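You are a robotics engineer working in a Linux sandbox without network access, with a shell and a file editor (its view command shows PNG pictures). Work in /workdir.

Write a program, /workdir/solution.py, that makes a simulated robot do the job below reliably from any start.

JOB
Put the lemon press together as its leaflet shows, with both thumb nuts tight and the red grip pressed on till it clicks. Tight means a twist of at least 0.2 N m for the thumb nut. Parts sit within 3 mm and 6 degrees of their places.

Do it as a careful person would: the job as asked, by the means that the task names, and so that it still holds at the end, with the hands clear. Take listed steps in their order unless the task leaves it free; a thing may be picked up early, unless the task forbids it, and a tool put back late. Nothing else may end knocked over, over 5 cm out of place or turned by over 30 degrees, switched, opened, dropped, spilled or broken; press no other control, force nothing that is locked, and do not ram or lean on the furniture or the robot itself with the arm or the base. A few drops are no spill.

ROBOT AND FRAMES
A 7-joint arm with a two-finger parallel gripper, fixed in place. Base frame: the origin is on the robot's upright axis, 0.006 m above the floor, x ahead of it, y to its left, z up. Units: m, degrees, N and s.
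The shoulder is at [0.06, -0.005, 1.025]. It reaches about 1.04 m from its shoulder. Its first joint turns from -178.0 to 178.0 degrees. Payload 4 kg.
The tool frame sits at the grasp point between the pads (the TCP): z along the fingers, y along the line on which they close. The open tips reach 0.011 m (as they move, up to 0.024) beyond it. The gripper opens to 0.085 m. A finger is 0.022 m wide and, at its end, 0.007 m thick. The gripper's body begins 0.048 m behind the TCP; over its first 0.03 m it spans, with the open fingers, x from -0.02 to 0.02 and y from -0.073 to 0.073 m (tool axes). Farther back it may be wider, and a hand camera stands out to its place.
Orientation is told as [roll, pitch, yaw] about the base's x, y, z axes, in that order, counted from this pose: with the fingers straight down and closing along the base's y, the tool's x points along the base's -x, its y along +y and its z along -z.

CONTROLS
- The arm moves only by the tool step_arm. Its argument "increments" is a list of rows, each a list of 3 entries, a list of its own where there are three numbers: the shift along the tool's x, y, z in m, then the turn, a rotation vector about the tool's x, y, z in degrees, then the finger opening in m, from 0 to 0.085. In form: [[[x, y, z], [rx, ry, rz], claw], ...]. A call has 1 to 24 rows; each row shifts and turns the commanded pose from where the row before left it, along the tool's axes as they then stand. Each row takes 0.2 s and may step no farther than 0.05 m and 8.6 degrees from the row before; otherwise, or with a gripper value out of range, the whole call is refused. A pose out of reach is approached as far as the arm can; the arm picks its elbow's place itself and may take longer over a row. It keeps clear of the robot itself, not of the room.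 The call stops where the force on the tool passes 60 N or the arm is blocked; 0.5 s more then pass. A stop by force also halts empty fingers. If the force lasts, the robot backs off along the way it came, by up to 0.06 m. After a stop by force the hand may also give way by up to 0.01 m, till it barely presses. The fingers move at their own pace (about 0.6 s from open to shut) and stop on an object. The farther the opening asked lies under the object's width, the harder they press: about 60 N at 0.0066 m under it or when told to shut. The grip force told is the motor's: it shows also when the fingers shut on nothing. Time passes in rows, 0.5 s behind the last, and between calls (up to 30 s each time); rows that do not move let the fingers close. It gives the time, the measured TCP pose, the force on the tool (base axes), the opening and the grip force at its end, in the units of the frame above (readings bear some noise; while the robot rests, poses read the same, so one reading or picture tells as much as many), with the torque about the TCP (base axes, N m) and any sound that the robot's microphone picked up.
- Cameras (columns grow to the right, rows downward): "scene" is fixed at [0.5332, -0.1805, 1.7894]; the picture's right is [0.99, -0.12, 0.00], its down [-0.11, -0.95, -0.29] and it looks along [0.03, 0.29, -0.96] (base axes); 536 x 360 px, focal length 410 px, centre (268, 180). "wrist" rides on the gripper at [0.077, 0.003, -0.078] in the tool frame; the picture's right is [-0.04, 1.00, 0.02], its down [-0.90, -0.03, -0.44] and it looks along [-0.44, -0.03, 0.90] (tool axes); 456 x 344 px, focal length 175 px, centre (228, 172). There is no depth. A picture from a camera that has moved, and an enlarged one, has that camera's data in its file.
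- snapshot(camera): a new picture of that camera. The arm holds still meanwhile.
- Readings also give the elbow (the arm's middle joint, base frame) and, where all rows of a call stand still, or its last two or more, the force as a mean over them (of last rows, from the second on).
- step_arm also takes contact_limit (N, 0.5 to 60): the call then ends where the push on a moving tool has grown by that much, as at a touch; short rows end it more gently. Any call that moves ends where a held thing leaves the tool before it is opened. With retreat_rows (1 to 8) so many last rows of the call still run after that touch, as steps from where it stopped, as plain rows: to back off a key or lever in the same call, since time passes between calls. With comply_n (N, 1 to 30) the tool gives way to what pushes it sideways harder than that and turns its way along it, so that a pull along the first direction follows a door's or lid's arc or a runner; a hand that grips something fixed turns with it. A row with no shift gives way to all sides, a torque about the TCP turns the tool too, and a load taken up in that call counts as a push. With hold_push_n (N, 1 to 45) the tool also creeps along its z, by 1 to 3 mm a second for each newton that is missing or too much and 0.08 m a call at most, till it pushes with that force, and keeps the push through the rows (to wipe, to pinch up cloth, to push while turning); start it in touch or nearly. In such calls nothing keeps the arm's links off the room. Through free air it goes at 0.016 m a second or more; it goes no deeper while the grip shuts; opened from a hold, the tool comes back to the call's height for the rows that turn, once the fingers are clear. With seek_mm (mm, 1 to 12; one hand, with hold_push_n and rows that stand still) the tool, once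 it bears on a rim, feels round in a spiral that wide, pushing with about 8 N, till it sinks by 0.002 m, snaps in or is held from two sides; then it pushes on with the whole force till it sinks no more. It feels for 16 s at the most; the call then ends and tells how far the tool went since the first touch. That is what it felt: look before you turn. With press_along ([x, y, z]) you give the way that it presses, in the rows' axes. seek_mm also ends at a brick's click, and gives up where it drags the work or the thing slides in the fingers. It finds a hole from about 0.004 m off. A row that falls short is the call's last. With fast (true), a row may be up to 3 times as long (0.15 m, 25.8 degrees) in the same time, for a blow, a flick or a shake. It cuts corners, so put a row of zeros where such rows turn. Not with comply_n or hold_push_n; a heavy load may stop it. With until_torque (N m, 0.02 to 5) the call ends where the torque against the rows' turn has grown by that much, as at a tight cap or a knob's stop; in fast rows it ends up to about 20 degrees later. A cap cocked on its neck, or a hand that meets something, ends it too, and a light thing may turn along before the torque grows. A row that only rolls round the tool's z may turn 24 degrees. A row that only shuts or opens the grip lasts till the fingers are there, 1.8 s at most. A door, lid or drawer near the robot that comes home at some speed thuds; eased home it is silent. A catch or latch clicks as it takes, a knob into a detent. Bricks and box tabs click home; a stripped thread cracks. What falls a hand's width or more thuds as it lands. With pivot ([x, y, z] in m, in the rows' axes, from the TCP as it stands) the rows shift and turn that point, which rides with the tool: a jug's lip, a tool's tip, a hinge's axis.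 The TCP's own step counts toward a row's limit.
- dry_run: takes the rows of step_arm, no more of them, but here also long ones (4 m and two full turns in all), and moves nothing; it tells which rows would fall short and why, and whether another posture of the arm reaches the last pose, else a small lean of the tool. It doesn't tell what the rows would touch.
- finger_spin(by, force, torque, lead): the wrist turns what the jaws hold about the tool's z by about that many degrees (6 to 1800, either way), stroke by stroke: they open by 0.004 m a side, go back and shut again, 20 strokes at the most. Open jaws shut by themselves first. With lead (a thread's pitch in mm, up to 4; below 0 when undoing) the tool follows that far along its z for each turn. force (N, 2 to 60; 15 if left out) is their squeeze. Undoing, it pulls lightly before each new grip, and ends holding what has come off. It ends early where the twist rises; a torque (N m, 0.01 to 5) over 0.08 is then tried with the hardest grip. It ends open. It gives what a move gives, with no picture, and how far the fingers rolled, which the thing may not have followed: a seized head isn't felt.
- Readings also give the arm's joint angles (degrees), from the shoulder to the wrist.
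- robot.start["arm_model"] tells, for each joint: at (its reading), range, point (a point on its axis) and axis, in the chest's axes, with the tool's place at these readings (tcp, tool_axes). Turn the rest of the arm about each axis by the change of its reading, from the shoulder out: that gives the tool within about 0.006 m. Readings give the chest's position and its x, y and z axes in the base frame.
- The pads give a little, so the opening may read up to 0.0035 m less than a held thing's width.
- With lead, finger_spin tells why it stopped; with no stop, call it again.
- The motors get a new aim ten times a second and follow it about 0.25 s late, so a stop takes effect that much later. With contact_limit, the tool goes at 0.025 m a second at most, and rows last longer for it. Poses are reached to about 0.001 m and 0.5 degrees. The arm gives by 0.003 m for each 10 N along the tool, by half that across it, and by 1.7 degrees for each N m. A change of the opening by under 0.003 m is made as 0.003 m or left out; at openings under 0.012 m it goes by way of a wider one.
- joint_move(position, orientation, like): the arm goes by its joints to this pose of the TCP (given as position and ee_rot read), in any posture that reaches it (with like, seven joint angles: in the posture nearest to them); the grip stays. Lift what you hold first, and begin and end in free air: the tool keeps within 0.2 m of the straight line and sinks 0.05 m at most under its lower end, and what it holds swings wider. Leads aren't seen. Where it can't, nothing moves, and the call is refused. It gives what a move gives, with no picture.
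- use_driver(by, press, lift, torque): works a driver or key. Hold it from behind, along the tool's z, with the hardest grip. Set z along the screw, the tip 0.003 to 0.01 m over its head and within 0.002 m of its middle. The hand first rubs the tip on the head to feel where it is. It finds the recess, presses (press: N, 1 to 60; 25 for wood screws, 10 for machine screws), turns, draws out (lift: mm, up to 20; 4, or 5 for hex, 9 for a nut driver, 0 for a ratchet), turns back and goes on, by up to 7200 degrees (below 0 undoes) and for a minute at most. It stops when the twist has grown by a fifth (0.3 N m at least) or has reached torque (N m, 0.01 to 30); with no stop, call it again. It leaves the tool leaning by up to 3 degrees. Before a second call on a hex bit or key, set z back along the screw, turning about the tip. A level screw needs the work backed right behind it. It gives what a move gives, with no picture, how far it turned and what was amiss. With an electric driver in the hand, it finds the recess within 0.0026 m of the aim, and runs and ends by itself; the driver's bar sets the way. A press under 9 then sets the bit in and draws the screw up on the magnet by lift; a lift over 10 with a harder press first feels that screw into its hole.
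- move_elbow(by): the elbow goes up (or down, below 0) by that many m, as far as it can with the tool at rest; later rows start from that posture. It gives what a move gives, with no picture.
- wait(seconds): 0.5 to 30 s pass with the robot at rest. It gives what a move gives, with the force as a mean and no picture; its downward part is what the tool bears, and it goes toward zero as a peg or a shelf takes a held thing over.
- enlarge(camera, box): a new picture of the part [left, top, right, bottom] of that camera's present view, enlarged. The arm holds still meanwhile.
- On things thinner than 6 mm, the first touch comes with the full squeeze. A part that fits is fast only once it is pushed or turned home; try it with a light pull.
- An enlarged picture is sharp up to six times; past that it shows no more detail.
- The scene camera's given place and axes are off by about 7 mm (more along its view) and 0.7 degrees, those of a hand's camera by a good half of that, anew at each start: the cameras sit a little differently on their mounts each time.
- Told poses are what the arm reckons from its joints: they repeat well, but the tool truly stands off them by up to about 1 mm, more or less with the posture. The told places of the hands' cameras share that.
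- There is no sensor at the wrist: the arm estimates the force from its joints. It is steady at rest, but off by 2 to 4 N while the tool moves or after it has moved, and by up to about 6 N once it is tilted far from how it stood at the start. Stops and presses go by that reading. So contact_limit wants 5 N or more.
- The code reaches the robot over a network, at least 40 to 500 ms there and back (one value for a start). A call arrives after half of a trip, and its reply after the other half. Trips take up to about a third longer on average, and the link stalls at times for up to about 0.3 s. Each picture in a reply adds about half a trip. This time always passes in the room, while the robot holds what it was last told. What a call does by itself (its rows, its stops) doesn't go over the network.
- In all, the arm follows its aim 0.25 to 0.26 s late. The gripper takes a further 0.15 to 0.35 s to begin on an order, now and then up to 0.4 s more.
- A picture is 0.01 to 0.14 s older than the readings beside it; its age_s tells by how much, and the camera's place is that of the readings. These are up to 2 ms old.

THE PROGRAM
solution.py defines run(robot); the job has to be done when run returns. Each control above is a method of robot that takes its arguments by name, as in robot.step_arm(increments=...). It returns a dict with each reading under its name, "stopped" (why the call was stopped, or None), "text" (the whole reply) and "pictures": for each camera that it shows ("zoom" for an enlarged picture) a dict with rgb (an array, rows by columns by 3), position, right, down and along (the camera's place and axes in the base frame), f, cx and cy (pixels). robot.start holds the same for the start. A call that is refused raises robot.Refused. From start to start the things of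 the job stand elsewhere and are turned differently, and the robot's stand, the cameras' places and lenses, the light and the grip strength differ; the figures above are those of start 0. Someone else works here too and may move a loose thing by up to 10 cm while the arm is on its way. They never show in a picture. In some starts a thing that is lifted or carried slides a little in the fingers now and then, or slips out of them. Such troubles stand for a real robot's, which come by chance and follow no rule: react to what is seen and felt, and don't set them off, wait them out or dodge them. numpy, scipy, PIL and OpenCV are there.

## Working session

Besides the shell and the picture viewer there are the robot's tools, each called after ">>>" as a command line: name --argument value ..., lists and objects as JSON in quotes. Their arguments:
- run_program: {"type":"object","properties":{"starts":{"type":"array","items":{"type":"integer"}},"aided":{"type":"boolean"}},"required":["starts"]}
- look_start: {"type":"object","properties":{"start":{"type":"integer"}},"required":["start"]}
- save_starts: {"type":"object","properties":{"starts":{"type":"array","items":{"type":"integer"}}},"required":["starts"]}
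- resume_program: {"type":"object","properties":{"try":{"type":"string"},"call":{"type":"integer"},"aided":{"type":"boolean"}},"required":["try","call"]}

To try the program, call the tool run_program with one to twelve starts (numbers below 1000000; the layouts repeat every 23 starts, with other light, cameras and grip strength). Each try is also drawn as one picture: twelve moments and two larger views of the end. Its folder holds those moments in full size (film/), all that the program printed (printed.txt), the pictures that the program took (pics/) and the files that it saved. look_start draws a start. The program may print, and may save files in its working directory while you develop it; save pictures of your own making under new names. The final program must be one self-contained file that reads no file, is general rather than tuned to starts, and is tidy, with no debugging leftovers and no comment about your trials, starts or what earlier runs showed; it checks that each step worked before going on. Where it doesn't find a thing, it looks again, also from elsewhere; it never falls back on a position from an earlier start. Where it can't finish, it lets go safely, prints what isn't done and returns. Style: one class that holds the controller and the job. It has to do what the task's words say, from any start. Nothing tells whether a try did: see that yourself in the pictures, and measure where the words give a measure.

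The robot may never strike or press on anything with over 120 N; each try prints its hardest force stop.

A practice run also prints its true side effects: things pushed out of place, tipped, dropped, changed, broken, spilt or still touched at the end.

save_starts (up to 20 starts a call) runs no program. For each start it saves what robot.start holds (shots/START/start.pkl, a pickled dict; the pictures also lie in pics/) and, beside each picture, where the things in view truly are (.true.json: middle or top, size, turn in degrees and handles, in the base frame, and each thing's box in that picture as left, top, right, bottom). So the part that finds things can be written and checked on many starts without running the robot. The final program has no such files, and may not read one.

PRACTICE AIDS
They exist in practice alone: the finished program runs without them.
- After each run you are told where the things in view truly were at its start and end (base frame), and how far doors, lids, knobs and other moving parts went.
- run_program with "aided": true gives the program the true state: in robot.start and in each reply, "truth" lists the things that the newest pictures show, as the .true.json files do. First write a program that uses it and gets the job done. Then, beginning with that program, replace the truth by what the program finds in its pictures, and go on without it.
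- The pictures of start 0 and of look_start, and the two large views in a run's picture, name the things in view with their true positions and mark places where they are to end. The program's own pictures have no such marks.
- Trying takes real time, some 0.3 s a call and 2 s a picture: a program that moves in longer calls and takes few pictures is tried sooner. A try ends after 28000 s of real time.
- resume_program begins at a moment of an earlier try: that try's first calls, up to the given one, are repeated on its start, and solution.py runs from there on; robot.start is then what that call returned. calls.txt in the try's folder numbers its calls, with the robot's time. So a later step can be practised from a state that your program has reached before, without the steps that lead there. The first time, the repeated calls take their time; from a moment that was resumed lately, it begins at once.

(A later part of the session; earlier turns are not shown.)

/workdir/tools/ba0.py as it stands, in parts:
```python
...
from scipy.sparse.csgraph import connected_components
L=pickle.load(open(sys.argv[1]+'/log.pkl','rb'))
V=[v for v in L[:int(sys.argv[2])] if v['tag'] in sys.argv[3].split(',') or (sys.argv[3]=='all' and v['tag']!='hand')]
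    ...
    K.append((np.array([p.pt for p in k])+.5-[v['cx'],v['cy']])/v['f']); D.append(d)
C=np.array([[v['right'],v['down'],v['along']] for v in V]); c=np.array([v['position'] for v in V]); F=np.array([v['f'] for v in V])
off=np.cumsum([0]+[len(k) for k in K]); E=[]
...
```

View /workdir/pics/m.png

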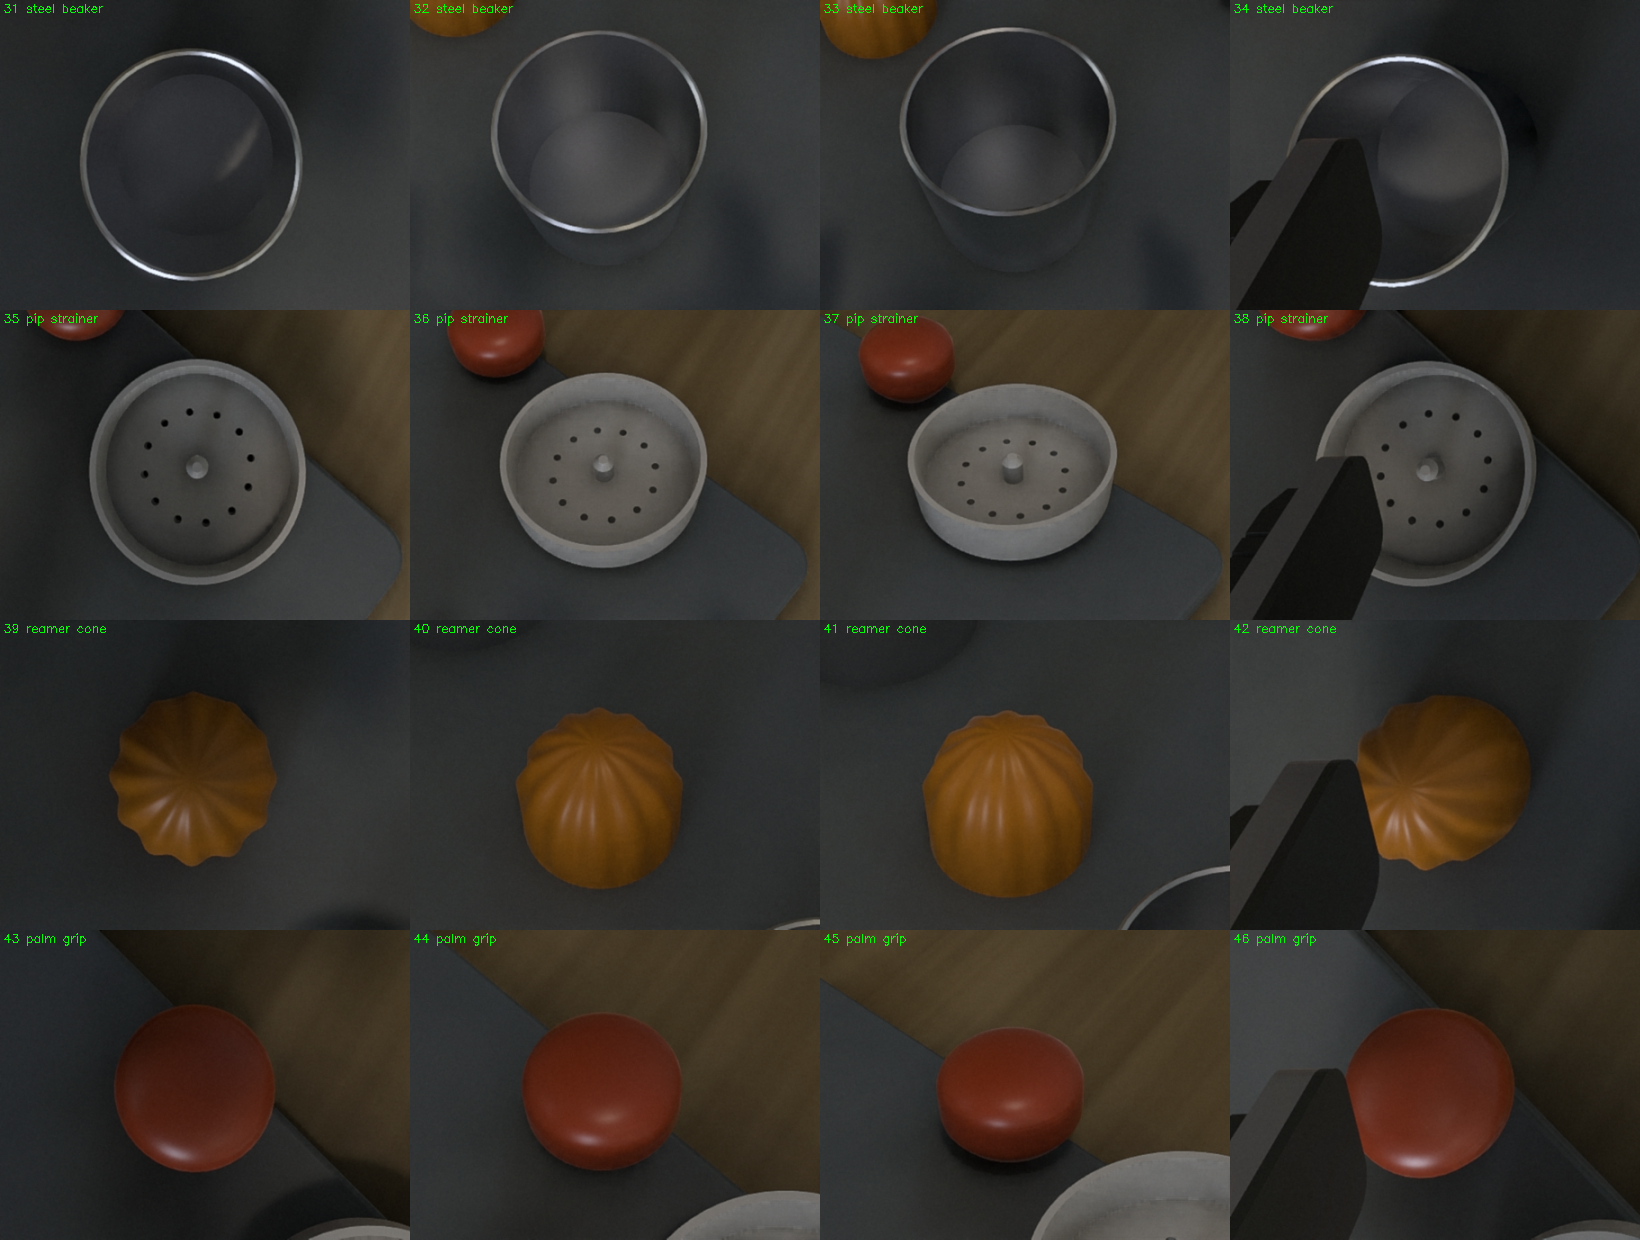

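View /workdir/pics/m2.png

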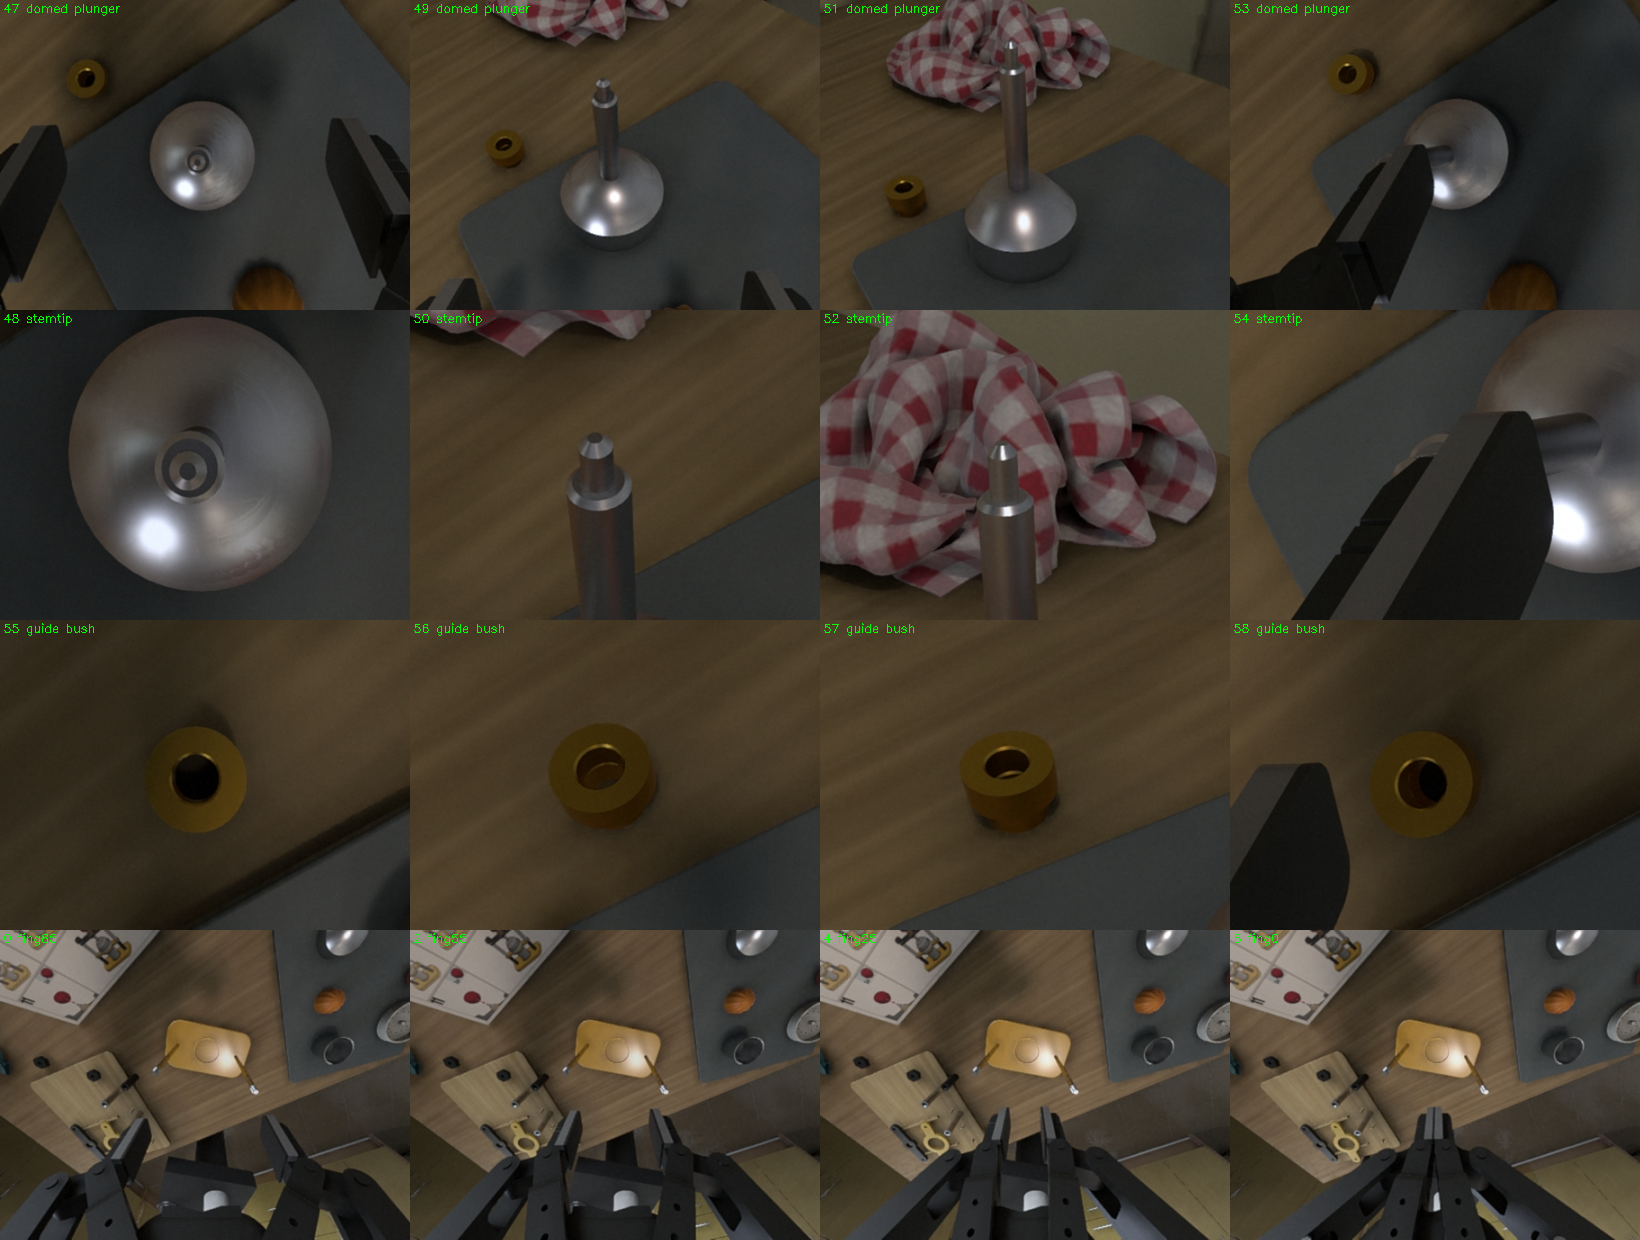

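```bash
cd /workdir; mkdir -p src; cat > src/00_head.py <<'E'
"""Assembles the lemon press in the order of its leaflet.

The hand camera is calibrated on a first survey of the table. Every part is
then found and measured by fitting the edges of its model to the pictures: on
the table, in the fingers, and once more in its seat.
"""
import itertools
from types import SimpleNamespace

import cv2
import numpy as np
from scipy.optimize import least_squares
from scipy.sparse import coo_matrix
from scipy.sparse.csgraph import connected_components
from scipy.spatial import cKDTree
from scipy.spatial.transform import Rotation

MM = 0.001
UP = np.array([0.0, 0.0, 1.0])


# ---------------------------------------------------------------- geometry

def unit(v):
    return v / (np.linalg.norm(v, axis=-1, keepdims=True) + 1e-12)


def wrap(degrees, period=360.0):
    return (degrees + period / 2) % period - period / 2


def turn(axis, degrees):
    """Rotation matrix about the axis 'x', 'y' or 'z'."""
    i, j = {"x": (1, 2), "y": (2, 0), "z": (0, 1)}[axis]
    cos, sin = np.cos(np.radians(degrees)), np.sin(np.radians(degrees))
    axes = np.eye(3)
    axes[i, i], axes[i, j], axes[j, i], axes[j, j] = cos, -sin, sin, cos
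    return axes


def spin(vector):
    """Rotation matrix of a rotation vector in radians."""
    return Rotation.from_rotvec(vector).as_matrix()


def rotvec(axes):
    return Rotation.from_matrix(axes).as_rotvec()


def swing(a, b):
    """Rotation vector of the shortest turn of direction a onto b."""
    axis = np.cross(a, b)
    size = np.linalg.norm(axis)
    if size < 1e-9:
        axis = np.cross(a, np.roll(a, 1))
    return unit(axis) * np.arctan2(size, np.dot(a, b))


def frame(position=(0, 0, 0), axes=None):
    pose = np.eye(4)
    pose[:3, 3] = position
    if axes is not None:
        pose[:3, :3] = axes
    return pose


def inverse(pose):
    return frame(-pose[:3, 3] @ pose[:3, :3], pose[:3, :3].T)


def shifted(pose, by):
    return frame(pose[:3, 3] + by, pose[:3, :3])


def apply(pose, points):
    return np.asarray(points) @ pose[:3, :3].T + pose[:3, 3]


def lean(pose):
    """Degrees by which a pose's z axis stands off the vertical."""
    return np.degrees(np.arccos(np.clip(pose[2, 2], -1, 1)))


def bearing(v):
    return np.degrees(np.arctan2(v[1], v[0]))


E
cat > src/10_shapes.py <<'E'
# ------------------------------------------------------------------ shapes

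def arc(x, y, radius, start=0.0, end=360.0):
    """Points of an arc in mm; a falling angle makes the rim of a hole."""
    angles = np.radians(np.linspace(start, end, 40))
    return np.c_[x + radius * np.cos(angles), y + radius * np.sin(angles)]


def turned(profile, x=0.0, outline=1.0):
    """Solid of revolution about an upright axis at x.

    The profile lists (radius, height, mark) in mm, outward along the foot and
    then up. The mark tells how clearly that rim shows as a line, and outline
    the same for the solid's silhouette.
    """
    profile = np.array(profile, float)
    corners, centre = profile[:, :2] * MM, np.array([x * MM, 0, 0])
    sides = np.roll(corners, -1, 0) - corners
    normals = unit(sides[:, ::-1] * [1, -1])

    def round_axis(radius, spacing, least):
        count = max(least, int(2 * np.pi * radius / spacing))
        angles = np.arange(count) * 2 * np.pi / count
        return np.c_[np.cos(angles), np.sin(angles), np.zeros(count)]

    rims, flanks, skin = [], [], []
    for i, (radius, height) in enumerate(corners):
        if radius > 0:
            out = round_axis(radius, 2.5 * MM, 24)
            faces = [out * n[0] + UP * n[1] for n in normals[[i - 1, i]]]
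            rims.append(np.c_[
                centre + out * radius + UP * height, np.cross(UP, out),
                faces[0], faces[1],
                np.tile([profile[i, 2], outline], (len(out), 1))])
        length = np.linalg.norm(sides[i])
        if radius + abs(sides[i, 0]) == 0:
            continue
        count = int(np.ceil(length / (3 * MM)))
        for share in (np.arange(count) + 0.5) / count:
            r, z = corners[i] + share * sides[i]
            flanks.append([centre[0], 0, z, r, *normals[i], outline])
            out = round_axis(r, 5 * MM, 6)
            skin.append(np.c_[centre + out * r + UP * z,
                              out * normals[i, 0] + UP * normals[i, 1]])

    def hides(points, eye):
        """Which points have a face of the solid between them and the eye."""
        start = (points - centre)[:, None]
        ray = (eye - points)[:, None]
        nr, nz = normals.T
        level = (corners * normals).sum(1) - nz * start[..., 2]
        slope = -nz * ray[..., 2]
        a = nr ** 2 * (ray[..., :2] ** 2).sum(-1) - slope ** 2 + 1e-18
        b = nr ** 2 * (start * ray)[..., :2].sum(-1) - level * slope
        c = nr ** 2 * (start[..., :2] ** 2).sum(-1) - level ** 2
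        square = b * b - a * c
        root = np.sqrt(np.maximum(square, 0))
        hidden = np.zeros(len(points), bool)
        for t in ((root - b) / a, (-root - b) / a):
            hit = start + t[..., None] * ray
            dr = np.hypot(hit[..., 0], hit[..., 1]) - corners[:, 0]
            dz = hit[..., 2] - corners[:, 1]
            along = (dr * sides[:, 0] + dz * sides[:, 1]) / (sides ** 2).sum(1)
            hidden |= ((t > 0) & (t < 1) & (along >= 0) & (along <= 1)
                       & (abs(dr * nr + dz * nz) < 1e-6)).any(1)
        return hidden

    return SimpleNamespace(rims=np.vstack(rims), flanks=np.array(flanks),
                           skin=np.vstack(skin), hides=hides)


def plate(loops, low, high):
    """Flat solid between two heights; its loops have it on their left."""
    rims, skin = [], []
    for loop in loops:
        loop = np.vstack([loop, loop[:1]])
        run = np.r_[0, np.cumsum(np.linalg.norm(np.diff(loop, axis=0), axis=1))]
        marks = np.linspace(0, run[-1], max(20, int(run[-1] / 3)), False)
        before, at, after = (
            np.c_[np.interp((marks + d) % run[-1], run, loop[:, 0]),
                  np.interp((marks + d) % run[-1], run, loop[:, 1]),
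                  0 * marks] * MM for d in (-0.5, 0, 0.5))
        along = unit(after - before)
        out = np.cross(along, UP)
        for height, side, mark in ((low, -1, 0.0), (high, 1, 1.0)):
            rims.append(np.c_[
                at + UP * height * MM, along, out,
                np.tile([0, 0, side, mark, 0.6 + 0.4 * mark], (len(at), 1))])
            skin.append(np.c_[at + UP * (height - side) * MM, out][::2])
    reach, fine = np.abs(np.vstack(loops)).max() + 1, 5
    size = int(2 * reach * fine)
    face = cv2.fillPoly(
        np.zeros((size, size), np.uint8),
        [np.round((loop + reach) * fine).astype(np.int32) for loop in loops], 1)
    rows, columns = np.nonzero(face[::4 * fine, ::4 * fine])
    skin.append(np.c_[(np.c_[columns, rows] * 4 - reach) * MM,
                      np.tile([high * MM, 0, 0, 1], (len(rows), 1))])

    def hides(points, eye):
        ray = eye - points
        levels = np.linspace(low + 1, high, 4)[:, None] * MM
        t = (levels - points[:, 2]) / (ray[:, 2] + 1e-12)
        hit = (points + t[..., None] * ray)[..., :2] / MM
        cell = np.clip(np.round((hit + reach) * fine), 0, size - 1).astype(int)
        inside = face[cell[..., 1], cell[..., 0]] > 0
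        return (inside & (t > 0) & (t < 1)).any(0)

    return SimpleNamespace(rims=np.vstack(rims), flanks=np.zeros((0, 7)),
                           skin=np.vstack(skin), hides=hides)


def joined(*solids):
    return SimpleNamespace(
        rims=np.vstack([s.rims for s in solids]),
        flanks=np.vstack([s.flanks for s in solids]),
        skin=np.vstack([s.skin for s in solids]),
        hides=lambda points, eye: np.any(
            [s.hides(points, eye) for s in solids], axis=0))


def bar(span, width, boss, bore, hole, height):
    """Bar with a round boss in the middle and a hole for each rod."""
    neck = np.degrees(np.arcsin(width / boss))
    half = np.vstack([arc(span, 0, width, -90, 90),
                      arc(0, 0, boss, neck, 180 - neck)])
    holes = [arc(x, 0, radius, 360, 0)
             for x, radius in ((0, bore), (span, hole), (-span, hole))]
    return plate([np.vstack([half, -half])] + holes, 0, height)


def edges_seen(solid, eye):
    """Points, directions and weights of the lines that an eye sees."""
    rims = solid.rims
    sight = eye - rims[:, :3]
    first = (sight * rims[:, 6:9]).sum(1) > 0
    second = (sight * rims[:, 9:12]).sum(1) > 0
    weight = np.where(first != second, rims[:, 12:].max(1), rims[:, 12] * first)
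    lines = [np.c_[rims[:, :6], unit(rims[:, 6:9] + rims[:, 9:12]), weight]]
    centre = solid.flanks[:, :3]
    radius, nr, nz, mark = solid.flanks[:, 3:].T[:, :, None]
    sight = eye - centre
    cos = (nr * radius - nz * sight[:, 2:]) / (
        nr * np.linalg.norm(sight[:, :2], axis=1, keepdims=True) + 1e-12)
    for side in (-1, 1):
        angle = (np.arctan2(sight[:, 1:2], sight[:, :1])
                 + side * np.arccos(np.clip(cos, -1, 1)))
        out = np.c_[np.cos(angle), np.sin(angle), 0 * angle]
        lines.append(np.c_[centre + out * radius, UP * nr - out * nz,
                           out * nr + UP * nz, mark * (abs(cos) < 0.95)])
    lines = np.vstack(lines)
    lines = lines[lines[:, 9] > 0]
    lines = lines[~solid.hides(lines[:, :3] + 0.2 * MM * lines[:, 6:9], eye)]
    return lines[:, :3], lines[:, 3:6], lines[:, 9]


E
cat > src/20_vision.py <<'E'
# ---------------------------------------------------------------- pictures

def project(view, points):
    """Pixel places and depths of points of the base frame."""
    local = (points - view.eye) @ view.axes.T
    depth = np.maximum(local[..., 2:], 1e-3)
    return view.f * local[..., :2] / depth + view.centre, depth[..., 0]


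def in_picture(view, pixels, border=2):
    size = np.array(view.rgb.shape[1::-1])
    return ((pixels > border) & (pixels < size - 1 - border)).all(-1)


def sample(image, pixels):
    """Values of an image at a two-dimensional array of pixel places."""
    return cv2.remap(image, pixels.astype(np.float32), None, cv2.INTER_LINEAR)


def make_view(picture, mount):
    """A picture with its camera's data, corrected by the error of the mount.

    Its contrast holds the products xx, xy and yy of the colour gradient, in
    units of the picture's own grain.
    """
    axes = np.array([picture["right"], picture["down"], picture["along"]])
    rgb = np.ascontiguousarray(picture["rgb"], np.uint8)
    tone = np.log(cv2.GaussianBlur(rgb.astype(np.float32), (0, 0), 0.8) + 30)
    dx, dy = (cv2.Scharr(tone, -1, *order) / 32 for order in ((1, 0), (0, 1)))
    contrast = np.dstack([(a * b).sum(2)
                          for a, b in ((dx, dx), (dx, dy), (dy, dy))])
    grain = np.percentile((contrast[..., 0] + contrast[..., 2])[::3, ::3], 35)
    return SimpleNamespace(
        rgb=rgb, contrast=contrast / np.float32(max(grain, 1e-5)),
        eye=picture["position"] + mount[3:] @ axes,
        axes=spin(mount[:3]) @ axes, f=picture["f"],
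        centre=np.array([picture["cx"], picture["cy"]]) - 0.5,
        tool=picture["tool"], opening=picture["opening"])


def to_world(thing, points):
    return apply(thing.pose, np.asarray(points) * thing.scale)


def to_local(thing, points):
    return apply(inverse(thing.pose), points) / thing.scale


def in_sight(view, points, others=()):
    """Which points are in the picture, and not behind the hand or others."""
    seen = in_picture(view, project(view, points)[0])
    to_tool = inverse(view.tool)
    start, eye = apply(to_tool, points)[:, None], apply(to_tool, view.eye)
    boxes = finger_boxes(view.opening)
    near, far = ((boxes[:, side] + grow - start) / (eye - start + 1e-12)
                 for side, grow in ((0, -0.6 * MM), (1, 0.6 * MM)))
    enter, leave = np.minimum(near, far).max(2), np.maximum(near, far).min(2)
    seen &= ~((enter < leave) & (leave > 0)).any(1)
    lifted = points + unit(view.eye - points) * 1.5 * MM
    for other in others:
        if seen.any():
            seen[seen] = ~other.solid.hides(to_local(other, lifted[seen]),
                                            to_local(other, view.eye))
    return seen


def edge_matches(thing, view, reach, others):
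    """The model's visible edge points and the picture's edges near each."""
    points, along, weight = edges_seen(thing.solid, to_local(thing, view.eye))
    points, along = to_world(thing, points), along @ thing.pose[:3, :3].T
    seen = in_sight(view, points, others)
    if seen.sum() < 8:
        return None
    share = weight[seen].sum() / weight.sum()
    points, along, weight = points[seen], along[seen], weight[seen]
    pixels, depth = project(view, points)
    size = depth / view.f
    ahead = (project(view, points + along * 0.1 * MM)[0] - pixels) / (0.1 * MM)
    weight = weight * np.clip(np.linalg.norm(ahead, axis=1) * size, 0.05, 1)
    ahead = unit(ahead)
    normal = ahead[:, ::-1] * [1, -1]
    span = int(np.clip(reach / np.median(size), 4, 60))
    steps = np.arange(-span - 1, span + 2)
    places = pixels[:, None] + steps[:, None] * normal[:, None]
    xx, xy, yy = np.mean([sample(view.contrast, places + d * ahead[:, None])
                          for d in (-1.5, 0, 1.5)], axis=0).transpose(2, 0, 1)
    nx, ny = normal.T[:, :, None]
    across = np.maximum(nx * nx * xx + 2 * nx * ny * xy + ny * ny * yy, 0)
    quality = across / (across + 8) * (across / (xx + yy + 1e-6)) ** 6
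    slope = np.sqrt(across)
    left, middle, right = slope[:, :-2], slope[:, 1:-1], slope[:, 2:]
    strongest = cv2.dilate(middle, np.ones((1, 7), np.uint8)) + 1e-6
    quality = (quality[:, 1:-1] * (middle >= left) * (middle > right)
               * np.minimum(1, 2.5 * middle / strongest) ** 2)
    offset = steps[1:-1] + np.clip(
        0.5 * (left - right) / (left - 2 * middle + right - 1e-9), -0.5, 0.5)
    best = np.argsort(-quality, axis=1)[:, :8]
    plane = np.c_[normal, -(normal * (pixels - view.centre)).sum(1) / view.f]
    gradient = plane @ view.axes
    arm = points - thing.pose[:3, 3]
    return SimpleNamespace(
        offset=np.take_along_axis(offset, best, 1) * size[:, None],
        quality=np.take_along_axis(quality, best, 1), size=size, weight=weight,
        share=share, pixels=pixels, normal=normal,
        jacobian=np.c_[gradient, np.cross(arm, gradient),
                       (arm * gradient).sum(1)])


def fit(thing, views, freedom, reach=4 * MM, others=()):
    """The thing moved so that its edges lie on those of the pictures.

    Each row of freedom is one likely error of the given pose: a shift, a turn
    about the thing's origin and a change of size. The result's support is the
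    share of its visible edges that the pictures show, its evidence their
    amount and its doubt the covariance of the pose.
    """
    thing = SimpleNamespace(**vars(thing))
    thing.support = thing.evidence = 0.0
    thing.doubt = freedom.T @ freedom
    gone = np.zeros(len(freedom))
    for blur in (reach / 2, reach / 4, reach / 10, 0):
        found = [edge_matches(thing, view, 2.5 * blur + 0.8 * MM, others)
                 for view in views]
        found = [match for match in found if match]
        if not found:
            return thing
        offset, quality, size, weight, jacobian = (
            np.concatenate([getattr(match, name) for match in found])
            for name in ("offset", "quality", "size", "weight", "jacobian"))
        jacobian = jacobian @ freedom.T
        sharp = np.hypot(0.6 * size, thing.rough)
        step = np.zeros(len(freedom))
        for shrink in np.linspace(1, 0.5, 7):
            sigma = np.hypot(sharp, blur * shrink)
            miss = (offset - (jacobian @ step)[:, None]) / sigma[:, None]
            vote = quality * np.exp(-0.5 * miss ** 2)
            total = vote.sum(1) + 1e-9
            aim = (vote * offset).sum(1) / total
            trust = 0.1 * weight * total / (total + 0.25) / sigma ** 2
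            stiffness = (jacobian.T * trust) @ jacobian + np.eye(len(step))
            step = np.linalg.solve(stiffness, jacobian.T @ (trust * aim) - gone)
        gone += step
        change = step @ freedom
        thing.pose = frame(thing.pose[:3, 3] + change[:3],
                           spin(change[3:6]) @ thing.pose[:3, :3])
        thing.scale *= 1 + change[6]
    thing.evidence = weight @ vote.max(1)
    thing.support = thing.evidence / weight.sum()
    thing.doubt = freedom.T @ np.linalg.inv(stiffness) @ freedom
    return thing


def leeway(shift, rise, tilt=0.0, yaw=0.0, size=0.0, pivot=(0, 0, 0)):
    """Freedom for a fit: mm sideways and up, degrees about a pivot, size."""
    spread = np.r_[np.array([shift, shift, rise]) * MM,
                   np.radians([tilt, tilt, yaw]), size]
    freedom = np.diag(spread)[spread > 0]
    freedom[:, :3] += np.cross(pivot, freedom[:, 3:6])
    return freedom


E
cat > src/30_hand.py <<'E'
# -------------------------------------------------------------------- hand

def tip_reach(opening):
    """How far the finger tips stand beyond the TCP."""
    return np.sqrt(0.05715 ** 2 - (opening / 2 - 0.0052) ** 2) - 0.0323


def finger_boxes(opening):
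    """Low and high corners of boxes round the fingers, in the tool frame."""
    gap, tip = opening / 2 / MM, tip_reach(opening) / MM
    boxes = np.array([
        [[-11, gap, tip - 38], [11, gap + 7.5, tip]],
        [[-11, gap + 6, tip - 45], [11, gap + 15, tip - 14]],
        [[-19, gap + 6, tip - 75], [19, gap + 32, tip - 38]]])
    mirrored = np.sort(boxes * [1, -1, 1], axis=1)
    return np.vstack([boxes, mirrored]) * MM


E
cat > tools/common.py <<'E'
import glob,pickle,sys,os
os.environ.setdefault('OPENBLAS_NUM_THREADS','1')
exec(compile(''.join(open(f).read() for f in sorted(glob.glob('/workdir/src/*.py'))),'ALL','exec'))
np.set_printoptions(suppress=True,linewidth=170,precision=4)
def oldviews(run,mount):
    L=pickle.load(open(run+'/log.pkl','rb'))
    out=[]
    for v in L:
        v=dict(v,tool=frame(v['tp'],v['tR']),opening=.085); w=make_view(v,np.array(mount)*1e-3); w.tag=v['tag']; w.truth=v['truth']; out.append(w)
    return out
def draw(things,view,sc=1.0,others=(),gain=True,crop=None,size=300):
    im=view.rgb[:,:,::-1].astype(np.float32)
    if gain: im=255*np.clip(im/np.percentile(im,99.5),0,1)**.7
    im=im.astype(np.uint8); o=np.zeros(2)
    if crop is not None:
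        u=project(view,to_world(crop,crop.solid.skin[:,:3]))[0]; u=np.clip(u,0,im.shape[1::-1]); h=max((u.max(0)-u.min(0)).max()*.65,12); o=(u.max(0)+u.min(0))/2-h; sc=size/2/h
        im=cv2.warpAffine(im,np.array([[sc,0,(.5-o[0])*sc-.5],[0,sc,(.5-o[1])*sc-.5]]),(size,size),flags=cv2.INTER_CUBIC)
    else: im=cv2.resize(im,None,fx=sc,fy=sc,interpolation=cv2.INTER_CUBIC)
    for t in things:
        m=edge_matches(t,view,1*MM,others)
        if m is None: continue
        ok=(m.quality*np.exp(-.5*(m.offset/np.hypot(.6*m.size,t.rough)[:,None])**2)).max(1)
        for p,k in zip(m.pixels,ok):
            q=np.round((p+.5-o)*sc-.5).astype(int); cv2.rectangle(im,tuple(map(int,q)),tuple(map(int,q+(1 if im.shape[0]>400 else 0))),(0,255,0) if k>.35 else (255,0,255),-1)
    return im
def mosaic(ims,cols,out='/workdir/pics/m.png'):
    H=max(i.shape[0] for i in ims); W=max(i.shape[1] for i in ims)
    m=np.zeros(((len(ims)+cols-1)//cols*H,cols*W,3),np.uint8)
    for k,i in enumerate(ims): m[k//cols*H:k//cols*H+i.shape[0],k%cols*W:k%cols*W+i.shape[1]]=i
    cv2.imwrite(out,m)
def label(im,s):
    cv2.putText(im,s,(3,12),0,0.42,(0,0,0),3); cv2.putText(im,s,(3,12),0,0.42,(0,255,255),1); return im
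def shapefit(build,par,free,groups,iters=5,rough=.2*MM,fd=None):
    """groups: list of (pose, views, scale); fits shape params `free` and each group's xyz+yaw"""
    par=dict(par); fd=leeway(4,4,0,3) if fd is None else fd
    T=[SimpleNamespace(solid=build(SimpleNamespace(**par)),pose=g[0],scale=g[2],rough=rough) for g in groups]
    T=[fit(t,g[1],fd,4*MM) for t,g in zip(T,groups)]; p0=np.array([par[k] for k in free],float); nf=len(fd)
    for it in range(iters):
        sg=max(rough*1.2,1.2*MM*.55**it); obs=[]
        for gi,(t,g) in enumerate(zip(T,groups)):
            for v in g[1]:
                m=edge_matches(t,v,3*sg,())
                if m is None: continue
                w=m.quality*np.exp(-.5*(m.offset/sg)**2); k=w.argmax(1); i=np.arange(len(k)); ok=w[i,k]>.15
                obs.append((gi,v,(m.pixels+m.normal*(m.offset[i,k]/m.size)[:,None])[ok],m.pixels[ok],m.normal[ok],np.sqrt(w[i,k]*m.weight)[ok],m.size[ok]))
        def state(x):
            q=dict(par); q.update({k:par[k]+d for k,d in zip(free,x)}); S=build(SimpleNamespace(**q)); out=[]
            for gi,t in enumerate(T):
                c=x[len(free)+nf*gi:][:nf]@fd/4
                out.append(SimpleNamespace(solid=S,pose=frame(t.pose[:3,3]+c[:3],spin(c[3:6])@t.pose[:3,:3]),scale=t.scale,rough=rough))
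            return q,out
        def res(x):
            q,TT=state(x); r=[(np.array([q[k] for k in free])-p0)*.15,x[len(free):]*.05]
            for gi,v,u,u0,n,w,sz in obs:
                t=TT[gi]; P,A,W=edges_seen(t.solid,to_local(t,v.eye)); pp=project(v,to_world(t,P))[0]; a=unit(project(v,to_world(t,P+A*1e-4))[0]-pp)
                j=cKDTree(pp).query(u0,k=6)[1]; nn=a[j][...,::-1]*[1,-1]; d=((pp[j]-u0[:,None])*nn).sum(2); cs=(nn*n[:,None]).sum(2)
                b=(abs(d)+.1*np.linalg.norm(pp[j]-u0[:,None],axis=2)+20*(1-abs(cs))).argmin(1); i=np.arange(len(b))
                d=(d*np.sign(cs))[i,b]*sz/MM; d[abs(d)>.25]=0
                r.append(w*(d-((u-u0)*n).sum(1)*sz/MM))
            return np.concatenate(r)
        x=np.zeros(len(free)+nf*len(T)); r0=res(x)
        J=np.array([(res(x+.1*e)-r0)/.1 for e in np.eye(len(x))]).T
        x=-np.linalg.lstsq(J,r0,rcond=None)[0]; par,T=state(x)
    T=[fit(t,g[1],fd,1*MM) for t,g in zip(T,groups)]
    print({k:round(float(par[k]),2) for k in free},'rms %.2f'%np.sqrt(np.mean(r0**2)),[(t.pose[:3,3].round(4).tolist(),round(float(t.support),2)) for t in T])
    return par,T
E
cat > tools/sf1.py <<'E'
exec(open('/workdir/tools/common.py').read())
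import json,collections
# sizes at layout-0 scale, regressed over layouts
S={s:{t['name']:np.array(t['size']) for t in json.load(open(f'shots/{s}/pics/000_scene.true.json'))['things']} for s in range(12)}
N=[n for n in S[0] if 'board' not in n]; M=np.array([np.concatenate([S[s][n] for n in N]) for s in range(12)])
u,sv,vt=np.linalg.svd(M); sc=u[:,0]/u[0,0]; print('scales',sc); ref=(u[0,0]*sv[0]*vt[0]).reshape(-1,3)*1e3
for n,r in zip(N,ref): print(n,r.round(2))
mount=[-2.7,1.7,-6.3,3.03,-1.3,-6.6]
A=oldviews('runs/004_start0',mount); B=oldviews('runs/005_start0',mount)
def P(x,y,z,yaw=0): return frame([x,y,z],turn('z',yaw))
def rrect(a,b,r): return np.vstack([arc(sx*(a-r),sy*(b-r),r,k*90,k*90+90) for k,(sx,sy) in enumerate(((1,1),(-1,1),(-1,-1),(1,-1)))])
def base(p): return joined(plate([rrect(p.a,p.b,p.r)],0,p.h),turned([(p.ri,p.h,.5),(p.ro,p.h,.5),(p.ro,p.h+p.rh,.5),(p.ri2,p.h+p.rh,.5)]),*[turned([(0,p.h,0),(p.rr,p.h,0),(p.rr,p.th,1),(p.rr,p.ch,.3),(p.rt,p.top,1),(0,p.top,0)],x) for x in (-p.span,p.span)])
def sleeve(p): return turned([(p.rc,0,1),(p.ro,0,.5),(p.ro,p.h,1),(p.rc,p.h,1),(p.ri,p.h-p.c,1),(p.ri,p.c,1)])
def bar_(p): return bar(p.span,p.w,p.boss,p.bore,p.hole,p.h)
def nut(p):
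    a=np.radians(np.arange(0,360,5.)); r=p.r+p.amp*np.cos(6*a); b=-np.radians(np.arange(6)*60.+p.ph)
    return plate([np.c_[r*np.cos(a),r*np.sin(a)],p.ri*np.c_[np.cos(b),np.sin(b)]],0,p.h)
ims=[]
def go(build,par,fixed,groups,show,**k):
    par,T=shapefit(build,par,[a for a in par if a not in fixed],groups,**k)
    for gi,v in show: ims.append(draw([T[gi]],v,crop=T[gi],size=450))
go(base,dict(a=88,b=51,r=26,h=13,ri=24,ri2=26,ro=29,rh=4,rr=4.1,th=172,ch=184,rt=2.8,top=186.7,span=66),['top'],[(P(.612,.175,.734,93),[A[i] for i in (1,4,7,10,13,16,19,22,27,28,29,30,31,32)],1)],[(0,A[i]) for i in (1,29,31,32)],iters=7)
go(sleeve,dict(ro=9.4,rc=6.2,ri=4.7,c=1.5,h=58.7),['h'],[(P(.499,.335,.734),[A[33],A[35]],1),(P(.206,.314,.734),[A[37],A[38]],1)],[(0,A[33])])
go(sleeve,dict(ro=8,rc=6.2,ri=4.7,c=1.5,h=80.2),['h'],[(P(.466,.361,.745),[A[34],A[35],A[36]],1)],[(0,A[34])])
go(bar_,dict(span=66,w=14,boss=37,bore=25,hole=4.8,h=8),[],[(P(.277,.370,.753,26),A[37:41],1)],[(0,A[38]),(0,A[39])])
go(bar_,dict(span=66,w=12,boss=18.5,bore=10,hole=4.8,h=9.8),[],[(P(.253,.448,.753,35),A[37:41],1)],[(0,A[38]),(0,A[39])])
go(nut,dict(r=14,amp=.7,ri=4,h=15.7,ph=0),['ph'],[(P(.489,.426,.745,97),[A[i] for i in (35,36,41,42)],1)],[(0,A[41]),(0,A[42])],fd=leeway(4,4,0,20))
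mosaic(ims,4)
E
time python3 tools/sf1.py
```

```text
scales [1.     0.965  0.9856 0.9715 0.9912 0.9658 1.0062 0.9453 0.9965 0.9453 0.9839 0.9537]
lemon press base [175.83 101.62 186.6 ]
steel beaker [53.8 52.6 50.9]
short sleeve [18.7  18.7  58.67]
ring bridge [160.37  74.3    7.95]
pip strainer [76.52 76.52 23.4 ]
reamer cone [42.1  42.1  36.72]
domed plunger [ 65.41  63.88 117.25]
long sleeve [15.71 15.71 80.1 ]
crossbar [156.36  37.15   9.74]
guide bush [27.33 27.33 19.47]
thumb nut [29.29 29.29 15.71]
palm grip [41.07 41.07 29.29]
{'a': 91.25, 'b': 53.22, 'r': 28.14, 'h': 6.29, 'ri': 24.0, 'ri2': 26.72, 'ro': 29.92, 'rh': 5.71, 'rr': 3.54, 'th': 172.55, 'ch': 183.77, 'rt': 2.56, 'span': 66.23} rms 0.10 [([0.611, 0.1747, 0.7458], 0.48)]
{'ro': 9.21, 'rc': 5.3, 'ri': 4.32, 'c': 1.1} rms 0.10 [([0.4977, 0.3351, 0.7331], 0.62), ([0.206, 0.3137, 0.7346], 0.39)]
{'ro': 7.77, 'rc': 5.27, 'ri': 4.22, 'c': 1.19} rms 0.11 [([0.4657, 0.3611, 0.7459], 0.53)]
{'span': 66.08, 'w': 13.83, 'boss': 37.11, 'bore': 25.3, 'hole': 4.01, 'h': 7.41} rms 0.11 [([0.2761, 0.3695, 0.7542], 0.66)]
{'span': 66.19, 'w': 11.53, 'boss': 18.34, 'bore': 10.07, 'hole': 4.42, 'h': 8.56} rms 0.11 [([0.2525, 0.4475, 0.7543], 0.59)]
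{'r': 14.06, 'amp': 0.63, 'ri': 4.46, 'h': 14.53} rms 0.11 [([0.4882, 0.4252, 0.747], 0.59)]
real	0m9.309s
user	0m8.814s
sys	0m0.396s
```

View /workdir/pics/m.png

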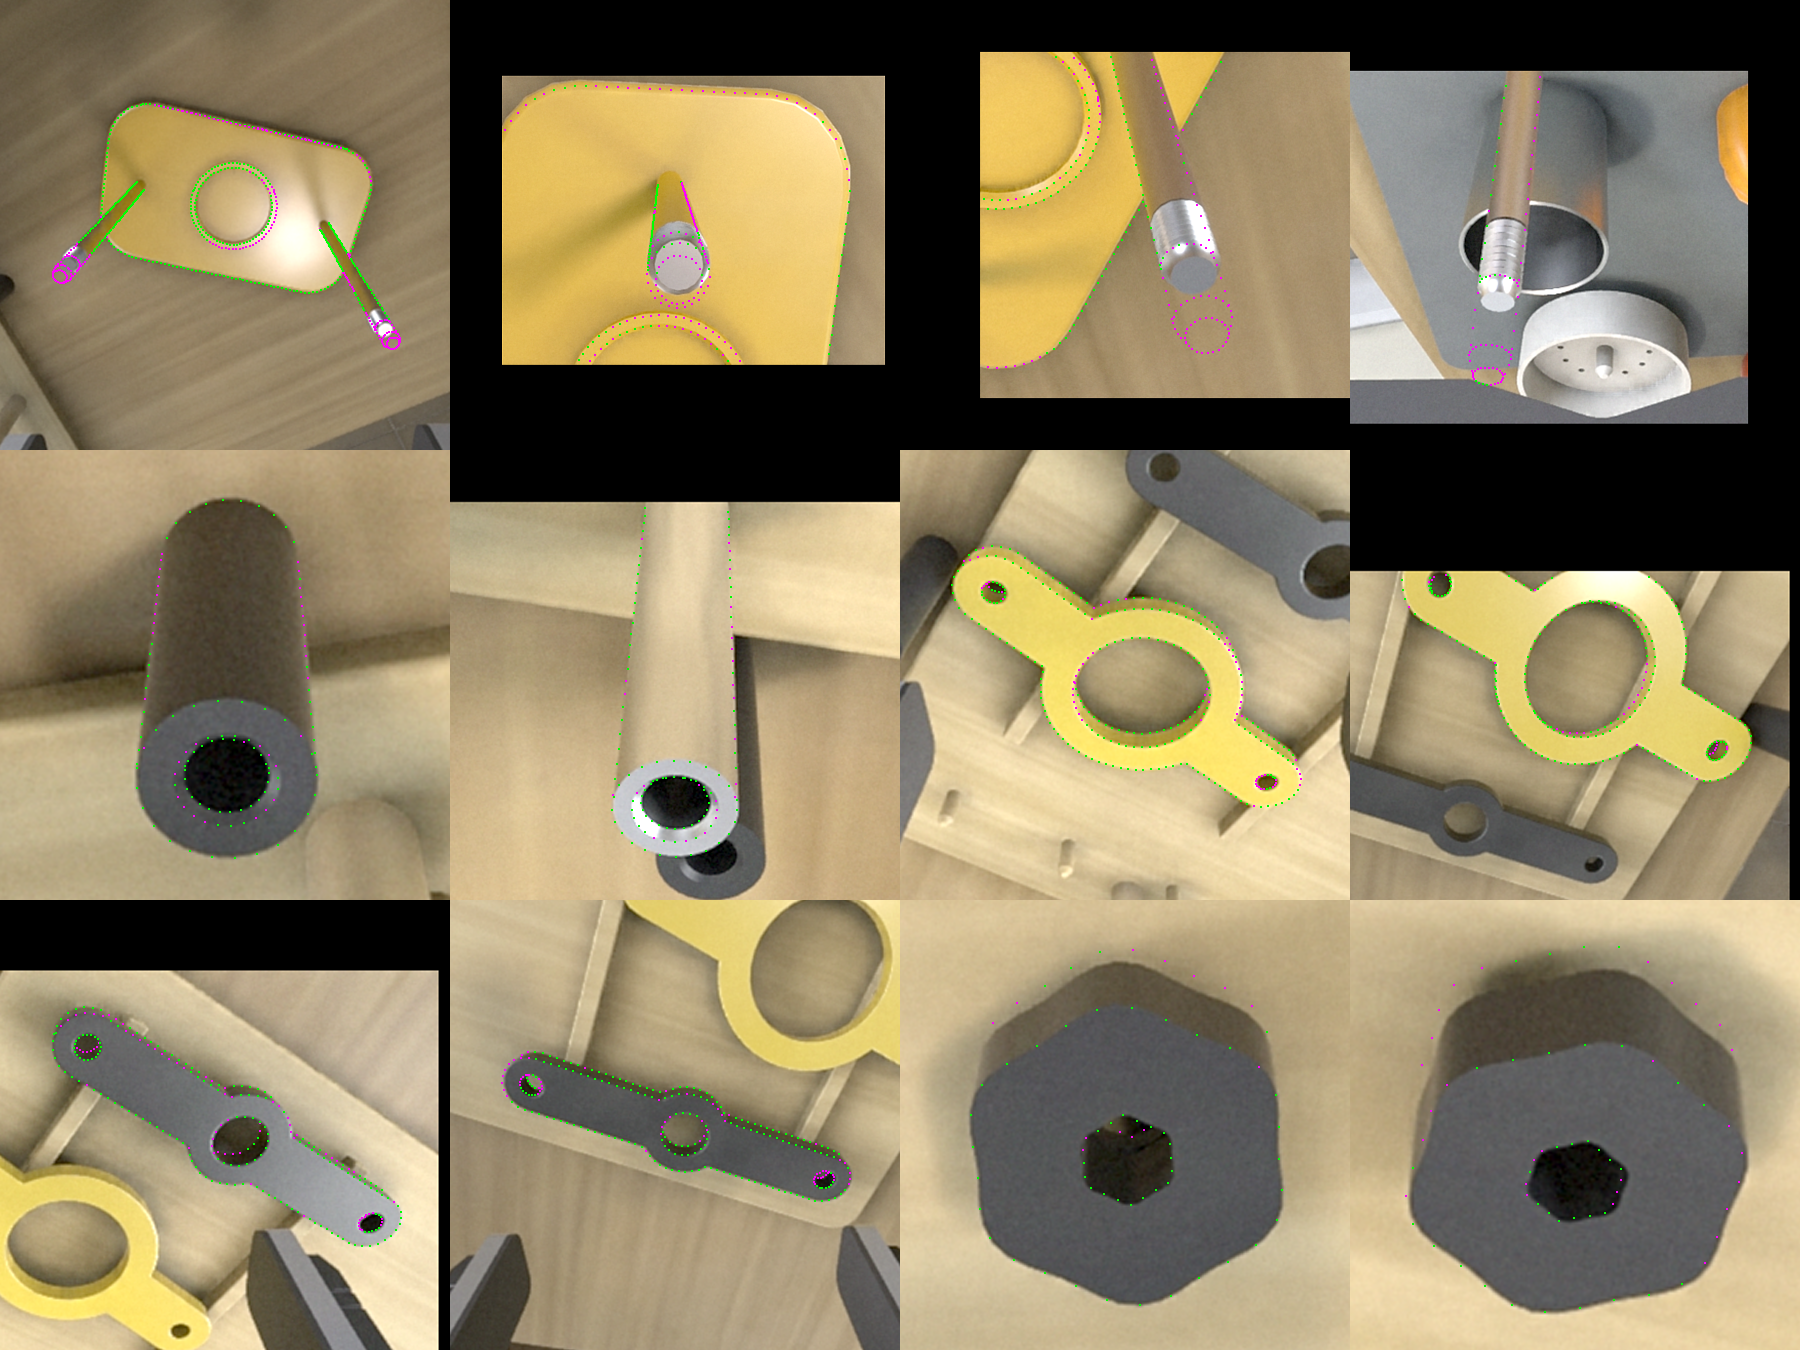

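```bash
cd /workdir; sed -n '/^mount=/,/^go(base/p' tools/sf1.py | sed '$d' > tools/sfc.py; cat > tools/sf2.py <<'E'
exec(open('/workdir/tools/common.py').read()); exec(open('/workdir/tools/sfc.py').read())
go(base,dict(a=88,b=51,r=26,h=19,ri=24,ri2=26,ro=29,rh=4,rr=3.8,th=172,ch=184,rt=2.8,top=186.6,span=66.3),['top','ri'],[(P(.6112,.1747,.734,93),[A[i] for i in (1,4,7,10,13,16,19,22,27,28,29,30,31,32)],1)],[(0,A[i]) for i in (1,29,31,32)],iters=7,fd=leeway(2,.2,0,2))
def nut(p):
    a=np.radians(np.arange(0,360,5.)); r=p.r+p.amp*np.cos(6*a); b=-np.radians(np.arange(6)*60.+p.ph)
    return plate([np.c_[r*np.cos(a),r*np.sin(a)],p.ri*np.c_[np.cos(b),np.sin(b)]],p.lo,p.h)
go(nut,dict(r=14,amp=.7,ri=4.4,h=15.7,ph=0,lo=4),['ph','h'],[(P(.489,.426,.745,97),[A[i] for i in (35,36,41,42)],1)],[],fd=leeway(4,4,0,20))
def beaker(p): return turned([(0,0,0),(p.rb,0,.2),(p.ro,p.h,1),(p.ri,p.h,1),(p.rf,p.f,.3),(0,p.f,0)],outline=.3)
go(beaker,dict(rb=23,ro=26.3,ri=25,h=50.9,rf=22,f=2),['h'],[(P(.684,-.071,.745),B[31:35],1)],[(0,B[33])])
def strainer(p): return turned([(0,0,0),(24,0,0),(24,p.lo,0),(p.rb,p.lo,1),(p.ro,p.h,1),(p.ri,p.h,1),(p.rf,p.f,.3),(p.rp,p.f,.3),(p.rp,p.ph,.3),(p.pt,p.pz,.3),(0,p.pz,0)])
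go(strainer,dict(rb=37,lo=4,ro=38.2,ri=36,h=23.4,rf=35,f=7,rp=4,ph=17,pt=2,pz=20),['h'],[(P(.764,-.189,.745),B[35:39],1)],[(0,B[36]),(0,B[37])],iters=7)
def cone(p): return turned([(0,0,0),(p.r0,0,1),(p.r1,8,0),(p.r2,16,0),(p.r3,24,0),(p.r4,31,0),(p.r5,35,0),(0,36.7,0)])
go(cone,dict(r0=21,r1=21,r2=20,r3=17,r4=11,r5=5),[],[(P(.764,-.03,.745),B[39:43],1)],[(0,B[41]),(0,B[42])],rough=.5*MM,fd=leeway(2,.3))
def grip(p): return turned([(0,0,0),(p.r0,0,0),(p.r1,8,0),(p.r2,13,0),(p.r3,19,0),(p.r4,24,0),(p.r5,27.5,0),(p.r6,29,0),(0,29.3,0)])
go(grip,dict(r0=11,r1=17,r2=20,r3=20.5,r4=19.5,r5=15,r6=8),[],[(P(.842,-.163,.745),B[43:47]+B[36:38],1)],[(0,B[45]),(0,B[37])],fd=leeway(2,.3))
def plunger(p): return turned([(0,0,0),(p.r0,0,.2),(p.r1,p.z1,1),(p.r2,p.z2,0),(p.rs,p.z3,.5),(p.rs,p.z4,1),(p.rc,p.z5,1),(p.rp,p.z5,.3),(p.rp,p.z6,1),(p.rt,p.h,1),(0,p.h,0)])
go(plunger,dict(r0=32,r1=32,z1=24,r2=20,z2=42,rs=5.8,z3=47,z4=104,rc=4.5,z5=105.5,rp=3,z6=115,rt=1.4,h=117.25),['h'],[(P(.829,-.004,.745),B[47:55],1)],[(0,B[49]),(0,B[51]),(0,B[50]),(0,B[52])],iters=8,fd=leeway(2,.3))
def bush(p): return turned([(p.ri,0,0),(p.r0,0,.5),(p.r0,p.z1,0),(p.ro,p.z1,1),(p.ro,p.h,1),(p.rc,p.h,.5),(p.ri,p.h-p.c,1)])
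go(bush,dict(ri=6.2,r0=9.7,z1=9.7,ro=13.66,h=19.47,rc=7,c=.8),['h'],[(P(.909,.091,.734),B[55:59],1)],[(0,B[57]),(0,B[58]),(0,B[51])])
mosaic(ims,4)
E
time python3 tools/sf2.py
```

```text
{'a': 90.14, 'b': 52.54, 'r': 29.79, 'h': 18.9, 'ri2': 26.87, 'ro': 29.99, 'rh': 4.16, 'rr': 3.53, 'th': 173.7, 'ch': 184.66, 'rt': 3.01, 'span': 66.24} rms 0.10 [([0.6109, 0.1747, 0.7345], 0.44)]
{'r': 14.06, 'amp': 0.61, 'ri': 4.46, 'lo': 5.03} rms 0.11 [([0.4882, 0.4252, 0.7458], 0.64)]
{'rb': 23.52, 'ro': 26.59, 'ri': 25.38, 'rf': 23.19, 'f': 2.83} rms 0.11 [([0.6835, -0.0698, 0.7454], 0.58)]
{'rb': 37.51, 'lo': 6.22, 'ro': 38.25, 'ri': 35.85, 'rf': 34.3, 'f': 9.51, 'rp': 3.98, 'ph': 17.69, 'pt': 1.68, 'pz': 20.49} rms 0.12 [([0.7642, -0.1881, 0.7451], 0.57)]
{'r0': 21.75, 'r1': 21.45, 'r2': 20.51, 'r3': 18.35, 'r4': 12.37, 'r5': 5.0} rms 0.22 [([0.7637, -0.0286, 0.745], 0.56)]
{'r0': 9.31, 'r1': 17.8, 'r2': 20.67, 'r3': 20.56, 'r4': 19.62, 'r5': 15.4, 'r6': 8.0} rms 0.12 [([0.8421, -0.1622, 0.7438], 0.57)]
{'r0': 31.95, 'r1': 31.77, 'z1': 24.55, 'r2': 21.16, 'z2': 43.34, 'rs': 5.49, 'z3': 46.13, 'z4': 104.41, 'rc': 5.44, 'z5': 105.07, 'rp': 2.4, 'z6': 114.61, 'rt': 1.26} rms 0.07 [([0.8294, -0.002, 0.7449], 0.05)]
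{'ri': 6.29, 'r0': 9.25, 'z1': 9.44, 'ro': 13.64, 'rc': 6.61, 'c': 0.79} rms 0.11 [([0.9087, 0.0913, 0.7341], 0.54)]
real	0m11.829s
user	0m11.327s
sys	0m0.463s
```

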